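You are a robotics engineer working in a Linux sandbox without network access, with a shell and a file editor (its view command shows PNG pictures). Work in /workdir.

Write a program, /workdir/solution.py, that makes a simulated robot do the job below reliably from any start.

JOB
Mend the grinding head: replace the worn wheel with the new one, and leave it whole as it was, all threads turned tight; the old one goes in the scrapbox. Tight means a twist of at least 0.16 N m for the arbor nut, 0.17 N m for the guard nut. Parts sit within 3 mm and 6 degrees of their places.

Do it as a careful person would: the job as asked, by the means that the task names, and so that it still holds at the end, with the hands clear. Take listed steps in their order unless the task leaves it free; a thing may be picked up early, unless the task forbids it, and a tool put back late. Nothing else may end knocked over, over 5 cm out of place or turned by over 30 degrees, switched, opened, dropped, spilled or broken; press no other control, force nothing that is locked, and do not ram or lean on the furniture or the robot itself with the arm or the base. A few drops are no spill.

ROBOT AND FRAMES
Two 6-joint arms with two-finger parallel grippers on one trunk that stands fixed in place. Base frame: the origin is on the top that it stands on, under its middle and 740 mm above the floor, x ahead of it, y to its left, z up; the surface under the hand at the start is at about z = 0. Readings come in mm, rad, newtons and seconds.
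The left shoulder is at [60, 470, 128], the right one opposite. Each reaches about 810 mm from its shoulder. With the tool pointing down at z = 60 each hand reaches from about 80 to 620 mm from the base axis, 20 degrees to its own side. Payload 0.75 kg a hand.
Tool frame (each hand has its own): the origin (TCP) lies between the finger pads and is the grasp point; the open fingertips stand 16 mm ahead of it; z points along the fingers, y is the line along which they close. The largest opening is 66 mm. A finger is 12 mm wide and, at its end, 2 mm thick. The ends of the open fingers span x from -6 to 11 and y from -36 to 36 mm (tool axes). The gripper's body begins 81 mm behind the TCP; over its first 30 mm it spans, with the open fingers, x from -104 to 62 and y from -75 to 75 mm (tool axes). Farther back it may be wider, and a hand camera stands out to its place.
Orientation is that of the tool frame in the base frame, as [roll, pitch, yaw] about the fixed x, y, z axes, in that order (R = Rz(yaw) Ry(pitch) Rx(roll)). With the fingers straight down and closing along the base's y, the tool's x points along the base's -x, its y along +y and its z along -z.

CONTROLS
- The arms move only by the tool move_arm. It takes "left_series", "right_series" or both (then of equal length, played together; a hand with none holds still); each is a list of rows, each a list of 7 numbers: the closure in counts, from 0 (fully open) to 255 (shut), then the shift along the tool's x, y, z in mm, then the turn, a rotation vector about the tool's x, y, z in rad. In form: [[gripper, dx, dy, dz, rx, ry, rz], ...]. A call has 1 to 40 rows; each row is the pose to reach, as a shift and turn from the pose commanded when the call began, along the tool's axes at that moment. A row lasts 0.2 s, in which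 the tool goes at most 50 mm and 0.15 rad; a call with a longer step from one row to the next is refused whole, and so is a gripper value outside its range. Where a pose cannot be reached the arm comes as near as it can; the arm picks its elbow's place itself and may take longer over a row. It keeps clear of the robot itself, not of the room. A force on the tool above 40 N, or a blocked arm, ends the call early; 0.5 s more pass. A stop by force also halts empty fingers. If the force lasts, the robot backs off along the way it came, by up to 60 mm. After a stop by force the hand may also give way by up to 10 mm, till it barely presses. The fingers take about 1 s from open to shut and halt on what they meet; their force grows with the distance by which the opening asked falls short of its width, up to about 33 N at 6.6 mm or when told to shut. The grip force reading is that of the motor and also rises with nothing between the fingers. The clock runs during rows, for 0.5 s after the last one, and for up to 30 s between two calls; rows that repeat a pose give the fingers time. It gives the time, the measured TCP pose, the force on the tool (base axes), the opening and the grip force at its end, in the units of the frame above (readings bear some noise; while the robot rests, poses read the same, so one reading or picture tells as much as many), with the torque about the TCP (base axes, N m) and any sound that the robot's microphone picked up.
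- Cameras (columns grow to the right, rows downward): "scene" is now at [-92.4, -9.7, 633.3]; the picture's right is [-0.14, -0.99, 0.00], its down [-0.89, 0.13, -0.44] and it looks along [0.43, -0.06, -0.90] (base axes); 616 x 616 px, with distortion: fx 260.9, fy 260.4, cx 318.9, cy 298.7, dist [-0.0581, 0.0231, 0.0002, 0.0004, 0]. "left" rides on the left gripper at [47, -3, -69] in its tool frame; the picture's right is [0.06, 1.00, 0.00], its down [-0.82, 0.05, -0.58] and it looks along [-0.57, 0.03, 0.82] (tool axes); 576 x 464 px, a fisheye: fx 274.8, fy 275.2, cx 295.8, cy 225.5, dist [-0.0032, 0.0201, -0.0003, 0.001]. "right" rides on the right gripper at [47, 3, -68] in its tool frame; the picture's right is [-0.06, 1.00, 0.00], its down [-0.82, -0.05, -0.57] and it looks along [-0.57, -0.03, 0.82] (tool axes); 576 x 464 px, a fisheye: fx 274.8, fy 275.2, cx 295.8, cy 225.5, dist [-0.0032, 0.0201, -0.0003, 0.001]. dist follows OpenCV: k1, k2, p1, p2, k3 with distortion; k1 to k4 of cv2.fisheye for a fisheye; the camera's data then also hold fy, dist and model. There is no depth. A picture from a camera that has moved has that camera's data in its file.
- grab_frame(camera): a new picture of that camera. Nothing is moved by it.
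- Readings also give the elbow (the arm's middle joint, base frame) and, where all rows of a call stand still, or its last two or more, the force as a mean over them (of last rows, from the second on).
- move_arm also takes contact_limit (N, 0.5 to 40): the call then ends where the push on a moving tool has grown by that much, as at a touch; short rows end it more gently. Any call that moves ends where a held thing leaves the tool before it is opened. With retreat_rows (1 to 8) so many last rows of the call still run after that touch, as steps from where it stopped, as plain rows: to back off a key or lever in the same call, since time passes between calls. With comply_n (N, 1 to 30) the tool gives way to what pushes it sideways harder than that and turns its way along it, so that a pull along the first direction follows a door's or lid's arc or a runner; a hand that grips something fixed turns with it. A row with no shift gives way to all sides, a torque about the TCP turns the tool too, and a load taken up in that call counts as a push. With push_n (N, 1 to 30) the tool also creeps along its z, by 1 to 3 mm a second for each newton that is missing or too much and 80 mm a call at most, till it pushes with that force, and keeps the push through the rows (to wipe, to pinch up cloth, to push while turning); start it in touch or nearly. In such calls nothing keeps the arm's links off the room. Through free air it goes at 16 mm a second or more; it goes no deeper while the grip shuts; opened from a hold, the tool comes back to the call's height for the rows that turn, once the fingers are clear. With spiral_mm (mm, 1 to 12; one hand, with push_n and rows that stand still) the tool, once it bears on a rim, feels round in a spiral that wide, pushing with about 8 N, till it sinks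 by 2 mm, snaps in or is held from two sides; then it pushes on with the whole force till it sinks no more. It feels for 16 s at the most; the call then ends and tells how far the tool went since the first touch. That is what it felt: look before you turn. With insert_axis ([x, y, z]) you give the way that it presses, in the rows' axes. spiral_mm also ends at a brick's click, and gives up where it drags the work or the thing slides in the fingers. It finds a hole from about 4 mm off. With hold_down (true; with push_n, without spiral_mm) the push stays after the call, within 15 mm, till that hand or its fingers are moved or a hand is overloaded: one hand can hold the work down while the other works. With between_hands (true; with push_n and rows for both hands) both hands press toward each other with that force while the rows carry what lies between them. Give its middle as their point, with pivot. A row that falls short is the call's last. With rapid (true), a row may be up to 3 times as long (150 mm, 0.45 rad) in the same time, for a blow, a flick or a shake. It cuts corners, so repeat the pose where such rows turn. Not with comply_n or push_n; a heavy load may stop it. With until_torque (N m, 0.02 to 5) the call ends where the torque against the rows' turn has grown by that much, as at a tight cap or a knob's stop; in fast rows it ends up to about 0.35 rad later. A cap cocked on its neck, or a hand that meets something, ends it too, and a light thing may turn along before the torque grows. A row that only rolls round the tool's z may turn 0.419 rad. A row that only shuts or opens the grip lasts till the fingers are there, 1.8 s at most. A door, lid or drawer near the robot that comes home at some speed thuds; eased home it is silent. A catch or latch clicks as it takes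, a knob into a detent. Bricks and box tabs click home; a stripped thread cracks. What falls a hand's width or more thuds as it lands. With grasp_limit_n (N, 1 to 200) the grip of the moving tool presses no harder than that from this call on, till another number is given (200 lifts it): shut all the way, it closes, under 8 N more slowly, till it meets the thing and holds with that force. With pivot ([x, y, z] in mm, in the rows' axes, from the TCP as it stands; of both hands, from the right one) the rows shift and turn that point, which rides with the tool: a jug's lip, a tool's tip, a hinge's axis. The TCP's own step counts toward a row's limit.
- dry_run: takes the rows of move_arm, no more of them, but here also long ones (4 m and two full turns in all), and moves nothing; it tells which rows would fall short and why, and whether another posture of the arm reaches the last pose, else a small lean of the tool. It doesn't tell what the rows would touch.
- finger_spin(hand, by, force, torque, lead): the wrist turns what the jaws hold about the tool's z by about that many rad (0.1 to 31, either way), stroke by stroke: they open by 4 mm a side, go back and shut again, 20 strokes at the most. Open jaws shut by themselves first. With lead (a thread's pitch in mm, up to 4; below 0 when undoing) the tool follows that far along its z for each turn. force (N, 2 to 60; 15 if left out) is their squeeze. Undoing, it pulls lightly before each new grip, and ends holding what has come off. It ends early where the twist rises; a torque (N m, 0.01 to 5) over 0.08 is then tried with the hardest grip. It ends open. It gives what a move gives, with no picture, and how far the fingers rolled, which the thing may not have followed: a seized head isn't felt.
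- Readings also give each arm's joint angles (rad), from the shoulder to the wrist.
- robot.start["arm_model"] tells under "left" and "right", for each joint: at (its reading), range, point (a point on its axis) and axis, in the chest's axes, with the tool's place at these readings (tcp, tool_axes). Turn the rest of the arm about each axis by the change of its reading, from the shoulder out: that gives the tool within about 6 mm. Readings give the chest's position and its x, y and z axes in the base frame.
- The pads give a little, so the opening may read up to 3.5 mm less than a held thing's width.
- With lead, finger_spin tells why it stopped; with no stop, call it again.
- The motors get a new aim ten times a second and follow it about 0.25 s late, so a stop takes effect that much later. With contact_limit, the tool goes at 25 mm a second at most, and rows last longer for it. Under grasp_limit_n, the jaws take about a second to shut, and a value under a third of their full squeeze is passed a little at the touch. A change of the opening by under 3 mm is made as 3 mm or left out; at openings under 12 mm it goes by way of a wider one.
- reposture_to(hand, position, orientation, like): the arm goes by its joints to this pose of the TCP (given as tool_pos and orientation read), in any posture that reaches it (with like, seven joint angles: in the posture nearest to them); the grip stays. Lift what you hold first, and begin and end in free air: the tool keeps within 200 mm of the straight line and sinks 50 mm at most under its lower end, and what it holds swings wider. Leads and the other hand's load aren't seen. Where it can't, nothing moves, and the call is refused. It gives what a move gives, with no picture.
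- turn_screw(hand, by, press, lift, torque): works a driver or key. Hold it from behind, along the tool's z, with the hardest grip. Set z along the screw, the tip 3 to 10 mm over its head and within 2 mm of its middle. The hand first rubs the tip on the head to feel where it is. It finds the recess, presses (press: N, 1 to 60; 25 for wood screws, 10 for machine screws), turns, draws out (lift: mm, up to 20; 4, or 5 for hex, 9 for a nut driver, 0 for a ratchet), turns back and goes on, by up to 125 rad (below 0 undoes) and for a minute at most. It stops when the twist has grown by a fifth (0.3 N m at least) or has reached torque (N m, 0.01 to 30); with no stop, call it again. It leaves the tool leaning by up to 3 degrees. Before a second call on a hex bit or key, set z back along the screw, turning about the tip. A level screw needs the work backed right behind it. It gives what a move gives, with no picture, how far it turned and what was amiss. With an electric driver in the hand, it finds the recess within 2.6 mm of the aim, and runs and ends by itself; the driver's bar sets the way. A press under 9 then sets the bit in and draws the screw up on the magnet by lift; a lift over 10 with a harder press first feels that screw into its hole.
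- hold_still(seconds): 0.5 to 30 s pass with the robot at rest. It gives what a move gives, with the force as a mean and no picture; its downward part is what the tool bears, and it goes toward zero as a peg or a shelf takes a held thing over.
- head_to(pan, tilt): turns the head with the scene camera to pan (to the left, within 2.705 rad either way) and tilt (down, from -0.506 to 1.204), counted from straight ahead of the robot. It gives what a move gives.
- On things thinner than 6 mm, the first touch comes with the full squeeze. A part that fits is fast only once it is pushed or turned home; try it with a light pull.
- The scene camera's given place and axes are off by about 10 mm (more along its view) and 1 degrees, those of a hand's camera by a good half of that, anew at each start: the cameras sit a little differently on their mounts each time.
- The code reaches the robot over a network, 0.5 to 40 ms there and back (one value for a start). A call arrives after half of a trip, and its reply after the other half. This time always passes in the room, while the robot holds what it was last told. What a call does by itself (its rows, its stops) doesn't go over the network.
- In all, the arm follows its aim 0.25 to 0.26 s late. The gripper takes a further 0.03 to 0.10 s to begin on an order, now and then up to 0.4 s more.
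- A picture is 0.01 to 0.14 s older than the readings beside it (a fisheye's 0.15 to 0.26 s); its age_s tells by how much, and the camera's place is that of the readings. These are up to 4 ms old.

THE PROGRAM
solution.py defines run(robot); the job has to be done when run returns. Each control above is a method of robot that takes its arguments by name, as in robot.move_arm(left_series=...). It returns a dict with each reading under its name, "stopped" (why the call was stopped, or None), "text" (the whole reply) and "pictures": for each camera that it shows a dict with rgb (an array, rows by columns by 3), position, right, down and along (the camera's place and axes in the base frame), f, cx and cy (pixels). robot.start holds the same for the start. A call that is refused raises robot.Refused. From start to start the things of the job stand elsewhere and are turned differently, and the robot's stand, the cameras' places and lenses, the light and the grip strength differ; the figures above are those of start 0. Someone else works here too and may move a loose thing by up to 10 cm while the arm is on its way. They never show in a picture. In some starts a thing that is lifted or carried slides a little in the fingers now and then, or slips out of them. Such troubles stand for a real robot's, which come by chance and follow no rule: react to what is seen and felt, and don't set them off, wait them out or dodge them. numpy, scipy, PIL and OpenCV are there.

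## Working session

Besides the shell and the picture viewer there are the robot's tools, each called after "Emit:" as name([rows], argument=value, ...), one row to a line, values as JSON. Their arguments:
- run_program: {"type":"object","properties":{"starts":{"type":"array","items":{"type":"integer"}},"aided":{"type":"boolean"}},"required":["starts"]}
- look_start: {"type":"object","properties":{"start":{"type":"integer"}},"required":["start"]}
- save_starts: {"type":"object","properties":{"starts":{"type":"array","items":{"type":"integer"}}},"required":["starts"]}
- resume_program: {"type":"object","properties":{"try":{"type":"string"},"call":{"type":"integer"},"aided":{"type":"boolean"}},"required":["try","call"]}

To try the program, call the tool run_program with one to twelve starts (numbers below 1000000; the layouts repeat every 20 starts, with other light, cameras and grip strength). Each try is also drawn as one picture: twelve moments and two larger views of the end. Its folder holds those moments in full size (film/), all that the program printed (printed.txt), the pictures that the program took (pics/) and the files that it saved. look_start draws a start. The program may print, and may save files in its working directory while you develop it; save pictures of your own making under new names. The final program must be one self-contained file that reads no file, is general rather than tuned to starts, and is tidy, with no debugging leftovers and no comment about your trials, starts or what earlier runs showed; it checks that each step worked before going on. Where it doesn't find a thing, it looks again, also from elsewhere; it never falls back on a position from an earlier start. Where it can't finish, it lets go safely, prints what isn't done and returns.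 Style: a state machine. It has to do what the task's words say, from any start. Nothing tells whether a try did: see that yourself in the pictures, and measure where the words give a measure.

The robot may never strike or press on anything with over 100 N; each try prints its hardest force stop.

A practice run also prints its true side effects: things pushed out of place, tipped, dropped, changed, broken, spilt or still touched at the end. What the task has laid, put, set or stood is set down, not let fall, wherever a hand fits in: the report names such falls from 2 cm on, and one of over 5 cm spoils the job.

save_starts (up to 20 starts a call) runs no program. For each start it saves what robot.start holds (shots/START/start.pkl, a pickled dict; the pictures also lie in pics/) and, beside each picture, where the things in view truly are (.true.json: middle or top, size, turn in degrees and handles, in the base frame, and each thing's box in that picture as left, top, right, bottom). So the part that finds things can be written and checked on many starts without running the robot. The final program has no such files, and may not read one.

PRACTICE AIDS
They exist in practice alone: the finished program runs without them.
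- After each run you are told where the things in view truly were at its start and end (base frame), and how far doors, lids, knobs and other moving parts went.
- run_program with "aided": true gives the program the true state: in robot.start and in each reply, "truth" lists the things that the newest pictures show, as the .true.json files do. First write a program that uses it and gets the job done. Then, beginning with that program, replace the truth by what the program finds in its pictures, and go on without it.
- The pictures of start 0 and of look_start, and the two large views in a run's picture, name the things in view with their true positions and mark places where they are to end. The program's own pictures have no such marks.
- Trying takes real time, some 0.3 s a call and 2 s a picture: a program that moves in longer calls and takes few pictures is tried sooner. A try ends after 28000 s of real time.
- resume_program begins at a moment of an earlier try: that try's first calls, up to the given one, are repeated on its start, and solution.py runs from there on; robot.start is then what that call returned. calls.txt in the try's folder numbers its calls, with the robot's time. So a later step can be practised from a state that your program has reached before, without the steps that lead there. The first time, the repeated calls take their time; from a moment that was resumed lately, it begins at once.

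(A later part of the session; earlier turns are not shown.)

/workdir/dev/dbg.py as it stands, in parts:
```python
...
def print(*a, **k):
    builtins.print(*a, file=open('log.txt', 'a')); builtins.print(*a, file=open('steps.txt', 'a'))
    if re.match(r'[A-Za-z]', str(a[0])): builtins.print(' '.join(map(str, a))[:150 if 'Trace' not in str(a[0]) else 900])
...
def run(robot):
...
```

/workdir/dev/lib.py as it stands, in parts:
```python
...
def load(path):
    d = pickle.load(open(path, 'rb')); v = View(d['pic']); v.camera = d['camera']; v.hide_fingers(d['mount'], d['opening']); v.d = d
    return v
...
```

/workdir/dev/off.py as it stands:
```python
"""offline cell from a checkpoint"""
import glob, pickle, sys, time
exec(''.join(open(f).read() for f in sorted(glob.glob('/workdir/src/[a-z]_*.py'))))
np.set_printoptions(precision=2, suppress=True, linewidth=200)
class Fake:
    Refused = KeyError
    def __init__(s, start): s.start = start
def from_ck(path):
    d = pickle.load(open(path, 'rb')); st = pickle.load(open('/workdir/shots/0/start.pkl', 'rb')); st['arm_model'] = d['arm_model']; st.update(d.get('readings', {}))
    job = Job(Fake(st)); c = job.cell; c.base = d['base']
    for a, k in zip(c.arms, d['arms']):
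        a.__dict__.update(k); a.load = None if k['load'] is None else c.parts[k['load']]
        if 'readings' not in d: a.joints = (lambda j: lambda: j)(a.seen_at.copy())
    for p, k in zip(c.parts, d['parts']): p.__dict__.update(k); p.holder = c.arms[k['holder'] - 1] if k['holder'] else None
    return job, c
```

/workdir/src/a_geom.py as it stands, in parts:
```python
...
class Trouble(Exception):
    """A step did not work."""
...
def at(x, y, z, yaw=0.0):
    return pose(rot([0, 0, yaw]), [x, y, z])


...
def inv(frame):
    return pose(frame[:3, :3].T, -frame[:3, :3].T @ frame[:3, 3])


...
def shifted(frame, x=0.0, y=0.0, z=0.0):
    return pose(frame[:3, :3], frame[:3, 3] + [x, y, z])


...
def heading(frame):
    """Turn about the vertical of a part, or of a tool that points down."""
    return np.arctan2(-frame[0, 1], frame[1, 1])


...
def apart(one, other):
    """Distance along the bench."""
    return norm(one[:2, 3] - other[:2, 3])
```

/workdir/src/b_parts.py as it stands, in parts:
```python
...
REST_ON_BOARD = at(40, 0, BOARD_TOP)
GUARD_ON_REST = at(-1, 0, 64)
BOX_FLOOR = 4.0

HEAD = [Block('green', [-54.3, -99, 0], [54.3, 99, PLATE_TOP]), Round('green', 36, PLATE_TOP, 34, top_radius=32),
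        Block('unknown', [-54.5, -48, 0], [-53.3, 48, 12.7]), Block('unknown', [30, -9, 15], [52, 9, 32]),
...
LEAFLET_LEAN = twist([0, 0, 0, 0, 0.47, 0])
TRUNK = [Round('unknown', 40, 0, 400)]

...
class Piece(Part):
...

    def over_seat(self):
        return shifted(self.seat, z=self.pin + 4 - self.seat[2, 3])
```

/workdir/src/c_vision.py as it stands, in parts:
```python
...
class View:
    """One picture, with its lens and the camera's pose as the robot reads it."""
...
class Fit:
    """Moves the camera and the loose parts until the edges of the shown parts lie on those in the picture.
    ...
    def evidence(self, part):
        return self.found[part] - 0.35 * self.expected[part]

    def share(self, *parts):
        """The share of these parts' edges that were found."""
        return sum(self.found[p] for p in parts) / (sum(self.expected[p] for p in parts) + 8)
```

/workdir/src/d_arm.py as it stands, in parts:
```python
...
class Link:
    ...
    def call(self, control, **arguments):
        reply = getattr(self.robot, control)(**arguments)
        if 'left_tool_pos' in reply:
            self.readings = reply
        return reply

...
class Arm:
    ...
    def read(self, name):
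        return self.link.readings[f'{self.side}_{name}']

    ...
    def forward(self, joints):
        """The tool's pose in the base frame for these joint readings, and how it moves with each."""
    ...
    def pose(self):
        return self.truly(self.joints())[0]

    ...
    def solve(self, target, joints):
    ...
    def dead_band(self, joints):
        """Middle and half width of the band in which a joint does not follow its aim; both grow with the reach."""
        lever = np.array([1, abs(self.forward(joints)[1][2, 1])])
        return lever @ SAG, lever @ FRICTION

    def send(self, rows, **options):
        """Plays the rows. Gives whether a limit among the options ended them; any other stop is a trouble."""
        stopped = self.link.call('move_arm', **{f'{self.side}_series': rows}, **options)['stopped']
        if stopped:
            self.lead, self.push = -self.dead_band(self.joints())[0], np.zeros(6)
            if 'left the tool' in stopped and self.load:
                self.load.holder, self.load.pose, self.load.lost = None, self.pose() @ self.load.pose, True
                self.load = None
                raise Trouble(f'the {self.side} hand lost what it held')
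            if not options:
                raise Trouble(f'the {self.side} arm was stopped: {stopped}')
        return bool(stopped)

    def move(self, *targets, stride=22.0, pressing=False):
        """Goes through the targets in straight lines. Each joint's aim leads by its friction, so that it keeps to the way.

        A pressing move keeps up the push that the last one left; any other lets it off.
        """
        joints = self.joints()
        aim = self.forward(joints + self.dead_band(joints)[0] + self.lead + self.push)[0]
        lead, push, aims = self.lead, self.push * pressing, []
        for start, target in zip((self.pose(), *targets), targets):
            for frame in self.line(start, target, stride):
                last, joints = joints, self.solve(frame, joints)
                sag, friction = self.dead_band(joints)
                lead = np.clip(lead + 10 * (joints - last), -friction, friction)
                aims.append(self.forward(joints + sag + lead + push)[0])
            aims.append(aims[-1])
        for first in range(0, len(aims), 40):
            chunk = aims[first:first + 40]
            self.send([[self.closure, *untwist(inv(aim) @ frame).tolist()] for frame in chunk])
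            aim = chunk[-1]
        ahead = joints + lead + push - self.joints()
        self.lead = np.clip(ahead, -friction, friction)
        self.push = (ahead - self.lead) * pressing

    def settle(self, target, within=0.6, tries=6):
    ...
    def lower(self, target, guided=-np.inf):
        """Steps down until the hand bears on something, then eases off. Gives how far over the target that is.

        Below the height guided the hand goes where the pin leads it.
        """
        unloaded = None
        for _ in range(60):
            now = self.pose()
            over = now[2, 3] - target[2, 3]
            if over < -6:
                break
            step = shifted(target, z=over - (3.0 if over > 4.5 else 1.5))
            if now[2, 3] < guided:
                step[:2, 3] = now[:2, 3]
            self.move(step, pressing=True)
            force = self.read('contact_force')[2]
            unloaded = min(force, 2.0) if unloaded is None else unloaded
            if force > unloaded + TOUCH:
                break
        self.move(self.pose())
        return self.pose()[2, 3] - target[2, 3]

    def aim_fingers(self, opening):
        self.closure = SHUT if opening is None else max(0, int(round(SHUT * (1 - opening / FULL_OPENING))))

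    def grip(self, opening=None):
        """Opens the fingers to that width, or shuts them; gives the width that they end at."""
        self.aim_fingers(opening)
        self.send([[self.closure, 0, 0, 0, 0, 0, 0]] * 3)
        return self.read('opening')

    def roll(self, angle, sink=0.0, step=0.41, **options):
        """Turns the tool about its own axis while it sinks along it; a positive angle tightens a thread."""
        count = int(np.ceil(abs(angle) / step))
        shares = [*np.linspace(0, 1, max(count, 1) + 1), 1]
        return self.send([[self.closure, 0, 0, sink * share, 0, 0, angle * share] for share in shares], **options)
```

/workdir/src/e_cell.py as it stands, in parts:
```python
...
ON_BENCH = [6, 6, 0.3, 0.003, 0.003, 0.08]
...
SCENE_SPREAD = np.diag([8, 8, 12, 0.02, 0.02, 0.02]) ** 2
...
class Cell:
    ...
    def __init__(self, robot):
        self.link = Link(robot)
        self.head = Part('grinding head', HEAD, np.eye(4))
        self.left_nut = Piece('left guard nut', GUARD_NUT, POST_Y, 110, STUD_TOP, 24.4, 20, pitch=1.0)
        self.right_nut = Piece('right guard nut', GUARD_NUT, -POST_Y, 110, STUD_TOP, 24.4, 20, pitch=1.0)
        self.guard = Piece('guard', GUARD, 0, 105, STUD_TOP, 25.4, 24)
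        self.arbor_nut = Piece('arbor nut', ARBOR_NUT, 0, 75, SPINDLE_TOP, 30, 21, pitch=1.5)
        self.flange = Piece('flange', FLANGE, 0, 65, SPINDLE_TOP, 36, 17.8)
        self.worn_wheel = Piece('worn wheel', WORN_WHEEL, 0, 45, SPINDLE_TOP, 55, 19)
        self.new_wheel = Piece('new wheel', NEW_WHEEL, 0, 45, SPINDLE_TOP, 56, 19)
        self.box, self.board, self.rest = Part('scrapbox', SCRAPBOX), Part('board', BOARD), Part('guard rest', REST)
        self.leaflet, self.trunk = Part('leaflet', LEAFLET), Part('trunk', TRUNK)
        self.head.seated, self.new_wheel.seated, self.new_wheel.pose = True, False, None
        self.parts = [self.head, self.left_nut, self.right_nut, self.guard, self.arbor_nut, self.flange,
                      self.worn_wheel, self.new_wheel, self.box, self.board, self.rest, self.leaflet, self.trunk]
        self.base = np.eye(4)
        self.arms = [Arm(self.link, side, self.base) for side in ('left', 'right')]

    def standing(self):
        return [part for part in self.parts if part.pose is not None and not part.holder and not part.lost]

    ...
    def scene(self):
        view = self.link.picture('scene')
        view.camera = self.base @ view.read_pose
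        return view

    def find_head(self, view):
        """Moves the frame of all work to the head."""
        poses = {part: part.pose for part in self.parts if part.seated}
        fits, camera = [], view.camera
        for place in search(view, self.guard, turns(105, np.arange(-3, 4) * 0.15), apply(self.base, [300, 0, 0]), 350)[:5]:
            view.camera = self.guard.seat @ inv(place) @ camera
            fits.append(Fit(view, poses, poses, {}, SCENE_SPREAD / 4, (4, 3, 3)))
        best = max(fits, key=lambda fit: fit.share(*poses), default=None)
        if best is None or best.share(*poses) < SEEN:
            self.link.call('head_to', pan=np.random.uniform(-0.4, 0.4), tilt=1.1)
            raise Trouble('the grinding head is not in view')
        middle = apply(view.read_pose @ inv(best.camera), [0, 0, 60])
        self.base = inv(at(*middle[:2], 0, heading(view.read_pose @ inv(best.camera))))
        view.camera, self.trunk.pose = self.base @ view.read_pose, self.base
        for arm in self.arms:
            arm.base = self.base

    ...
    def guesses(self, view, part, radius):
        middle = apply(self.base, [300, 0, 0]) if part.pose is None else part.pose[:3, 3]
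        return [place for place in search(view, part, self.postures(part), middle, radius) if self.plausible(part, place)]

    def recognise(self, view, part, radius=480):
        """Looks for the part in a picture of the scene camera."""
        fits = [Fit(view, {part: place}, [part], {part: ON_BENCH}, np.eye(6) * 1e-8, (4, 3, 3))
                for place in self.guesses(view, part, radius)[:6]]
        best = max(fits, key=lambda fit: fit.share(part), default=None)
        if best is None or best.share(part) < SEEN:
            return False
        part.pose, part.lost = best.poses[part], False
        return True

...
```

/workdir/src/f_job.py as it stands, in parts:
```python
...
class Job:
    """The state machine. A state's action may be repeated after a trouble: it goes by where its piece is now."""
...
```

```bash
cd /workdir; cat > dev/t7.py <<'E'
"""scene: board, rest, wheel, box on the saved survey pictures"""
import sys; sys.path.insert(0,'dev')
from off import *
import json
np.set_printoptions(precision=1)
def one(run):
    s=int(run.split('start')[1]); st=pickle.load(open('shots/0/start.pkl','rb')); c=Job(Fake(st)).cell
    f=sorted(glob.glob(run+'/pics/00[5-9]_scene.png'))[0]; j=json.load(open(f[:-3]+'json')); j['rgb']=cv2.imread(f)[...,::-1].copy()
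    v=View(j); t=time.time(); c.find_head(v); out=[]
    tr={x['name']:np.array(x['centre']) for x in pickle.load(open(run+'/v001.pkl','rb'))['truth0'] if 'centre' in x}; h=tr['wheel guard']*[1,1,0]
    out.append(f"base{(inv(c.base)[:2,3]-h[:2])} {np.degrees(heading(c.base)):.1f}")
    for p,truth in ((c.leaflet,None),(c.new_wheel,tr['new wheel']),(c.box,tr['scrapbox']),(c.board,h+[50,250,0]),(c.rest,h+[90,250,0])):
        if p is c.rest: p.pose=c.board.pose@REST_ON_BOARD
        fits=c.candidates(v,p,480 if p is not c.rest else 140)
        fits.sort(key=lambda f:-f.evidence(p)); b=fits[0]; p.pose=b.poses[p]; o=[f for f in fits if apart(f.poses[p],p.pose)>15]
        out.append(f"{p.name[:5]} {(truth-h-p.pose[:3,3])[:2] if truth is not None else ''} {b.found[p]}/{b.expected[p]} ({o[0].found[p] if o else 0}/{o[0].expected[p] if o else 0})")
    return ' '.join([str(s),*out,f'{time.time()-t:.0f}s'])
if __name__=='__main__':
    from multiprocessing import Pool
    for o in Pool(2).imap(one,sorted(glob.glob(f'runs/{sys.argv[1]}_*'))): print(o)
E
python3 - <<'E'
p='src/e_cell.py'; s=open(p).read()
s=s.replace('''        view.camera = self.base @ view.read_pose
        return view
''','''        view.camera = self.base @ view.read_pose @ self.scene_mount
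        return view
''')
s=s.replace('''        self.base = np.eye(4)
''','''        self.base, self.scene_mount = np.eye(4), np.eye(4)
''')
s=s.replace('''fits.append(Fit(view, poses, poses, {}, SCENE_SPREAD / 4, (4, 3, 3)))''','''fits.append(Fit(view, poses, poses, {}, SCENE_SPREAD, (4, 3, 3, 3)))''')
s=s.replace('''        view.camera, self.trunk.pose = self.base @ view.read_pose, self.base
''','''        self.scene_mount = inv(self.base @ view.read_pose) @ best.camera
        view.camera, self.trunk.pose = best.camera, self.base
''')
s=s.replace('''    def recognise(self, view, part, radius=480):
        """Looks for the part in a picture of the scene camera."""
        fits = [Fit(view, {part: place}, [part], {part: ON_BENCH}, np.eye(6) * 1e-8, (4, 3, 3))
                for place in self.guesses(view, part, radius)[:6]]
        best = max(fits, key=lambda fit: fit.share(part), default=None)
''','''    def candidates(self, view, part, radius):
        poses = {other: other.pose for other in self.standing()}
        shown = [other for other in poses if other.seated] + [part]
        return [Fit(view, {**poses, part: place}, shown, {part: ON_BENCH}, SCENE_SPREAD / 2, (4, 3, 3, 3))
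                for place in self.guesses(view, part, radius)[:8]]

    def recognise(self, view, part, radius=480):
        """Looks for the part in a picture of the scene camera."""
        best = max(self.candidates(view, part, radius), key=lambda fit: fit.evidence(part), default=None)
''')
open(p,'w').write(s)
E
export OMP_NUM_THREADS=1 OPENBLAS_NUM_THREADS=1; time python3 dev/t7.py 012
```

```text
0 base[4.7 1.3] 0.5 leafl  257/323 (109/322) new w [-355.2  127.8] 46/131 (0/0) scrap [ 0.3 -1.5] 137/191 (82/216) board [ 2.1 -3.4] 148/160 (97/160) guard [ 4.6 -1. ] 54/61 (0/0) 15s
1 base[ 3.4 15.5] -0.3 leafl  229/324 (87/324) new w [-0.5 -0.7] 38/38 (19/40) scrap [ 2.  -5.1] 117/210 (23/65) board [ 1.5 -2.2] 148/160 (95/160) guard [ 2.7 -0.5] 69/83 (53/95) 18s
10 base[-1.6  7.1] -0.5 leafl  233/324 (99/324) new w [9.6 0.6] 121/132 (44/68) scrap [ 2.8 -1.9] 94/174 (26/63) board [ 2.5 -2.2] 143/160 (68/133) guard [4.9 0.5] 52/61 (57/93) 16s
11 base[ 0.6 21.5] -0.6 leafl  236/324 (94/324) new w [ 0.  -0.4] 169/184 (8/19) scrap [ 0.1 -1.4] 116/174 (86/224) board [ 1.3 -2.1] 150/160 (78/160) guard [ 2.3 -0.6] 56/67 (53/95) 17s
15 base[-12.7   1.9] 0.8 leafl  215/324 (107/325) new w [ 1.2 -0.5] 173/186 (52/103) scrap [ 3. -3.] 117/191 (68/192) board [ 1.5 -2.6] 151/160 (71/160) guard [2.9 0. ] 78/94 (46/86) 18s
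2 base[-1.1 -4.7] 0.4 leafl  266/324 (88/322) new w [-362.1  -90.4] 35/54 (52/115) scrap [-2.2  3. ] 96/177 (48/163) board [ 1.9 -2.5] 148/160 (92/160) guard [ 2.8 -1. ] 53/66 (44/86) 16s
3 base[21.7 -8.4] 0.2 leafl  232/321 (154/322) new w [ 0.1 -0.9] 176/187 (60/126) scrap [-1.7 -1.5] 126/209 (79/174) board [ 0.3 -2.3] 153/160 (80/160) guard [ 1.5 -1. ] 66/81 (44/94) 20s
4 base[-1.9 -4.2] -0.7 leafl  223/321 (86/322) new w [-0.3  0.8] 180/189 (0/0) scrap [-0.  -0.4] 153/218 (107/243) board [ 1.5 -1.4] 151/160 (73/160) guard [ 3.3 -0.3] 65/77 (55/95) 19s
5 base[ -3.9 -12.3] 0.1 leafl  267/325 (126/326) new w [ 1.4 -0.5] 100/103 (38/84) scrap [ 4.2 -1. ] 125/192 (57/177) board [ 3.7 -2.6] 140/142 (84/160) guard [6.2 1. ] 53/60 (45/96) 17s
6 base[3.8 4.7] 0.7 leafl  234/322 (142/324) new w [-315.3   94.4] 45/73 (0/0) scrap [-1.8 -2.1] 138/188 (108/215) board [ 0.5 -2.9] 148/158 (78/157) guard [ 2.3 -2. ] 45/53 (48/82) 16s
7 base[ -7.6 -10. ] 0.7 leafl  219/324 (101/318) new w [0.3 0.3] 177/188 (19/37) scrap [ 1.1 -2. ] 154/204 (69/165) board [ 1.7 -1.7] 148/160 (93/160) guard [4.4 0.2] 77/85 (48/87) 20s
8 base[-5.1  7.6] 0.3 leafl  217/324 (113/324) new w [ 1.1 -0.8] 159/168 (53/118) scrap [ 0.4 -2.1] 140/213 (114/243) board [ 2.6 -1.8] 141/160 (91/160) guard [4.7 0.2] 55/66 (55/93) 18s
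real	1m46.540s
user	3m28.411s
sys	0m0.594s
```

```bash
cd /workdir; sed -i "s/TRUNK = \[Round('unknown', 40, 0, 400)\]/TRUNK = [Round('unknown', 40, 0, 110)]/" src/b_parts.py; export OMP_NUM_THREADS=1 OPENBLAS_NUM_THREADS=1; python3 dev/t7.py 012 | sed 's/leafl.*new w/new w/; s/scrap.*//'; python3 dev/slides.py 012
```

```text
0 base[4.7 1.3] 0.5 new w [ 0.1 -0.3] 149/168 (47/132) 
1 base[ 3.4 15.5] -0.3 new w [-0.5 -0.4] 156/177 (19/40) 
10 base[-1.6  7.1] -0.5 new w [10.1  0.7] 120/130 (47/71) 
11 base[ 0.6 21.5] -0.6 new w [ 0.2 -0.4] 169/184 (11/23) 
15 base[-12.7   1.9] 0.8 new w [ 1.9 -0.5] 173/185 (58/109) 
2 base[-1.1 -4.7] 0.4 new w [ 0.2 -0.7] 154/172 (59/119) 
3 base[21.7 -8.4] 0.2 new w [ 0.1 -0.9] 176/187 (60/126) 
4 base[-1.9 -4.2] -0.7 new w [-0.4  0.5] 180/189 (16/45) 
5 base[ -3.9 -12.3] 0.1 new w [ 1.5 -0.2] 148/163 (38/83) 
6 base[3.8 4.7] 0.7 new w [ 2.7 -0.5] 151/167 (45/76) 
7 base[ -7.6 -10. ] 0.7 new w [0.3 0.1] 177/188 (19/37) 
8 base[-5.1  7.6] 0.3 new w [ 0.9 -0.9] 159/168 (52/118) 
012_start0
012_start1
   left guard nut: (1,18,1°) (0,18,1°) (0,18,0°) (-0,19,1°)
012_start10
   arbor nut: (1,2,0°) (1,2,1°) (1,2,1°) (1,2,2°) (1,1,2°) (1,1,1°) (1,1,2°)
012_start11
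   guard: (3,37,1°) (3,37,1°) (2,38,1°) (2,38,1°) (2,38,1°) (1,41,13°) (1,40,15°)
012_start15
   flange: (2,13,0°) (2,14,0°) (3,15,0°) (3,14,1°) (3,15,6°) (3,14,6°) (3,14,6°)
012_start2
012_start3
   worn wheel: (2,8,0°) (3,8,0°) (2,11,1°) (1,11,1°) (2,11,1°)
012_start4
012_start5
012_start6
   left guard nut: (1,12,1°) (2,17,0°) (1,17,0°)
   right guard nut: (0,16,0°) (-0,18,1°) (-1,19,1°)
   guard: (3,39,0°) (3,39,0°) (2,40,1°) (5,41,0°) (5,42,5°) (5,43,5°) (5,42,5°)
012_start7
012_start8
   new wheel: (2,9,0°) (1,10,0°) (2,12,0°) (2,12,0°) (1,11,0°) (2,11,0°)
```

```bash
cd /workdir; cp -r src src_012b; python3 - <<'E'
p='src/b_parts.py'; s=open(p).read()
s=s.replace('''    def over_seat(self):
        return shifted(self.seat, z=self.pin + 4 - self.seat[2, 3])''','''    def over_seat(self):
        return shifted(self.seat, z=self.pin + 4 - self.seat[2, 3])

    def landing(self):
        """Where it comes to rest when it is slid over its pin: a nut does so on the start of its thread."""
        return shifted(self.seat, z=THREAD_TURNS * self.pitch)''')
s=s.replace('''BOX_FLOOR = 4.0
''','''BOX_FLOOR = 4.0
THREAD_TURNS = 6.2
''')
open(p,'w').write(s)

p='src/d_arm.py'; s=open(p).read()
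a=s.index('    def send('); b=s.index('    def move(')
s=s[:a]+'''    def send(self, rows, **options):
        """Plays the rows. Gives whether a limit on the torque ended them; any other stop is a trouble."""
        stopped = self.link.call('move_arm', **{f'{self.side}_series': rows}, **options)['stopped'] or ''
        if stopped:
            self.lead, self.push = -self.dead_band(self.joints())[0], np.zeros(6)
        if self.load and ('left the tool' in stopped or self.read('opening') < self.load.width - 6):
            piece, self.load = self.load, None
            piece.holder, piece.pose, piece.lost = None, self.pose() @ piece.pose, True
            raise Trouble(f'the {piece.name} slipped out of the fingers')
        if stopped and 'torque grew' not in stopped:
            raise Trouble(f'the {self.side} arm was stopped: {stopped}')
        return bool(stopped)

    def note_aim(self, joints, pressing):
        """Keeps book of how far the joints' aims are ahead of them: within their friction, and beyond it."""
        now = self.joints()
        friction = self.dead_band(now)[1]
        self.lead = np.clip(joints - now, -friction, friction)
        self.push = (joints - now - self.lead) * pressing

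'''+s[b:]
s=s.replace('''        ahead = joints + lead + push - self.joints()
        self.lead = np.clip(ahead, -friction, friction)
        self.push = (ahead - self.lead) * pressing
''','''        self.note_aim(joints + lead + push, pressing)
''')
s=s.replace('''            step = shifted(target, z=over - (3.0 if over > 4.5 else 1.5))''','''            step = shifted(target, z=over - np.clip(over / 3, 1.5, 5))''')
a=s.index('    def grip(')
s=s[:a]+'''    def grip(self, opening=None):
        """Opens the fingers to that width, or shuts them; gives the width that they end at."""
        self.aim_fingers(opening)
        self.roll(0.0)
        return self.read('opening')

    def roll(self, angle, sink=0.0, step=0.41, **options):
        """Turns the tool about its own axis while it sinks along it; a positive angle tightens a thread."""
        joints = self.joints()
        frame, jacobian = self.forward(joints)
        aim = joints + self.lead + self.push + np.linalg.solve(jacobian, np.r_[sink * frame[:3, 2], 0, 0, 0])
        shares = [*np.linspace(0, 1, int(abs(angle) / step) + 2), 1]
        if not self.send([[self.closure, 0, 0, sink * share, 0, 0, angle * share] for share in shares], **options):
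            self.note_aim(np.r_[aim[:5], self.joints()[5]], True)
'''
open(p,'w').write(s)
E
grep -n "def move" -A28 src/d_arm.py | head -5
```

```text
177:    def move(self, *targets, stride=22.0, pressing=False):
178-        """Goes through the targets in straight lines. Each joint's aim leads by its friction, so that it keeps to the way.
179-
180-        A pressing move keeps up the push that the last one left; any other lets it off.
181-        """
```

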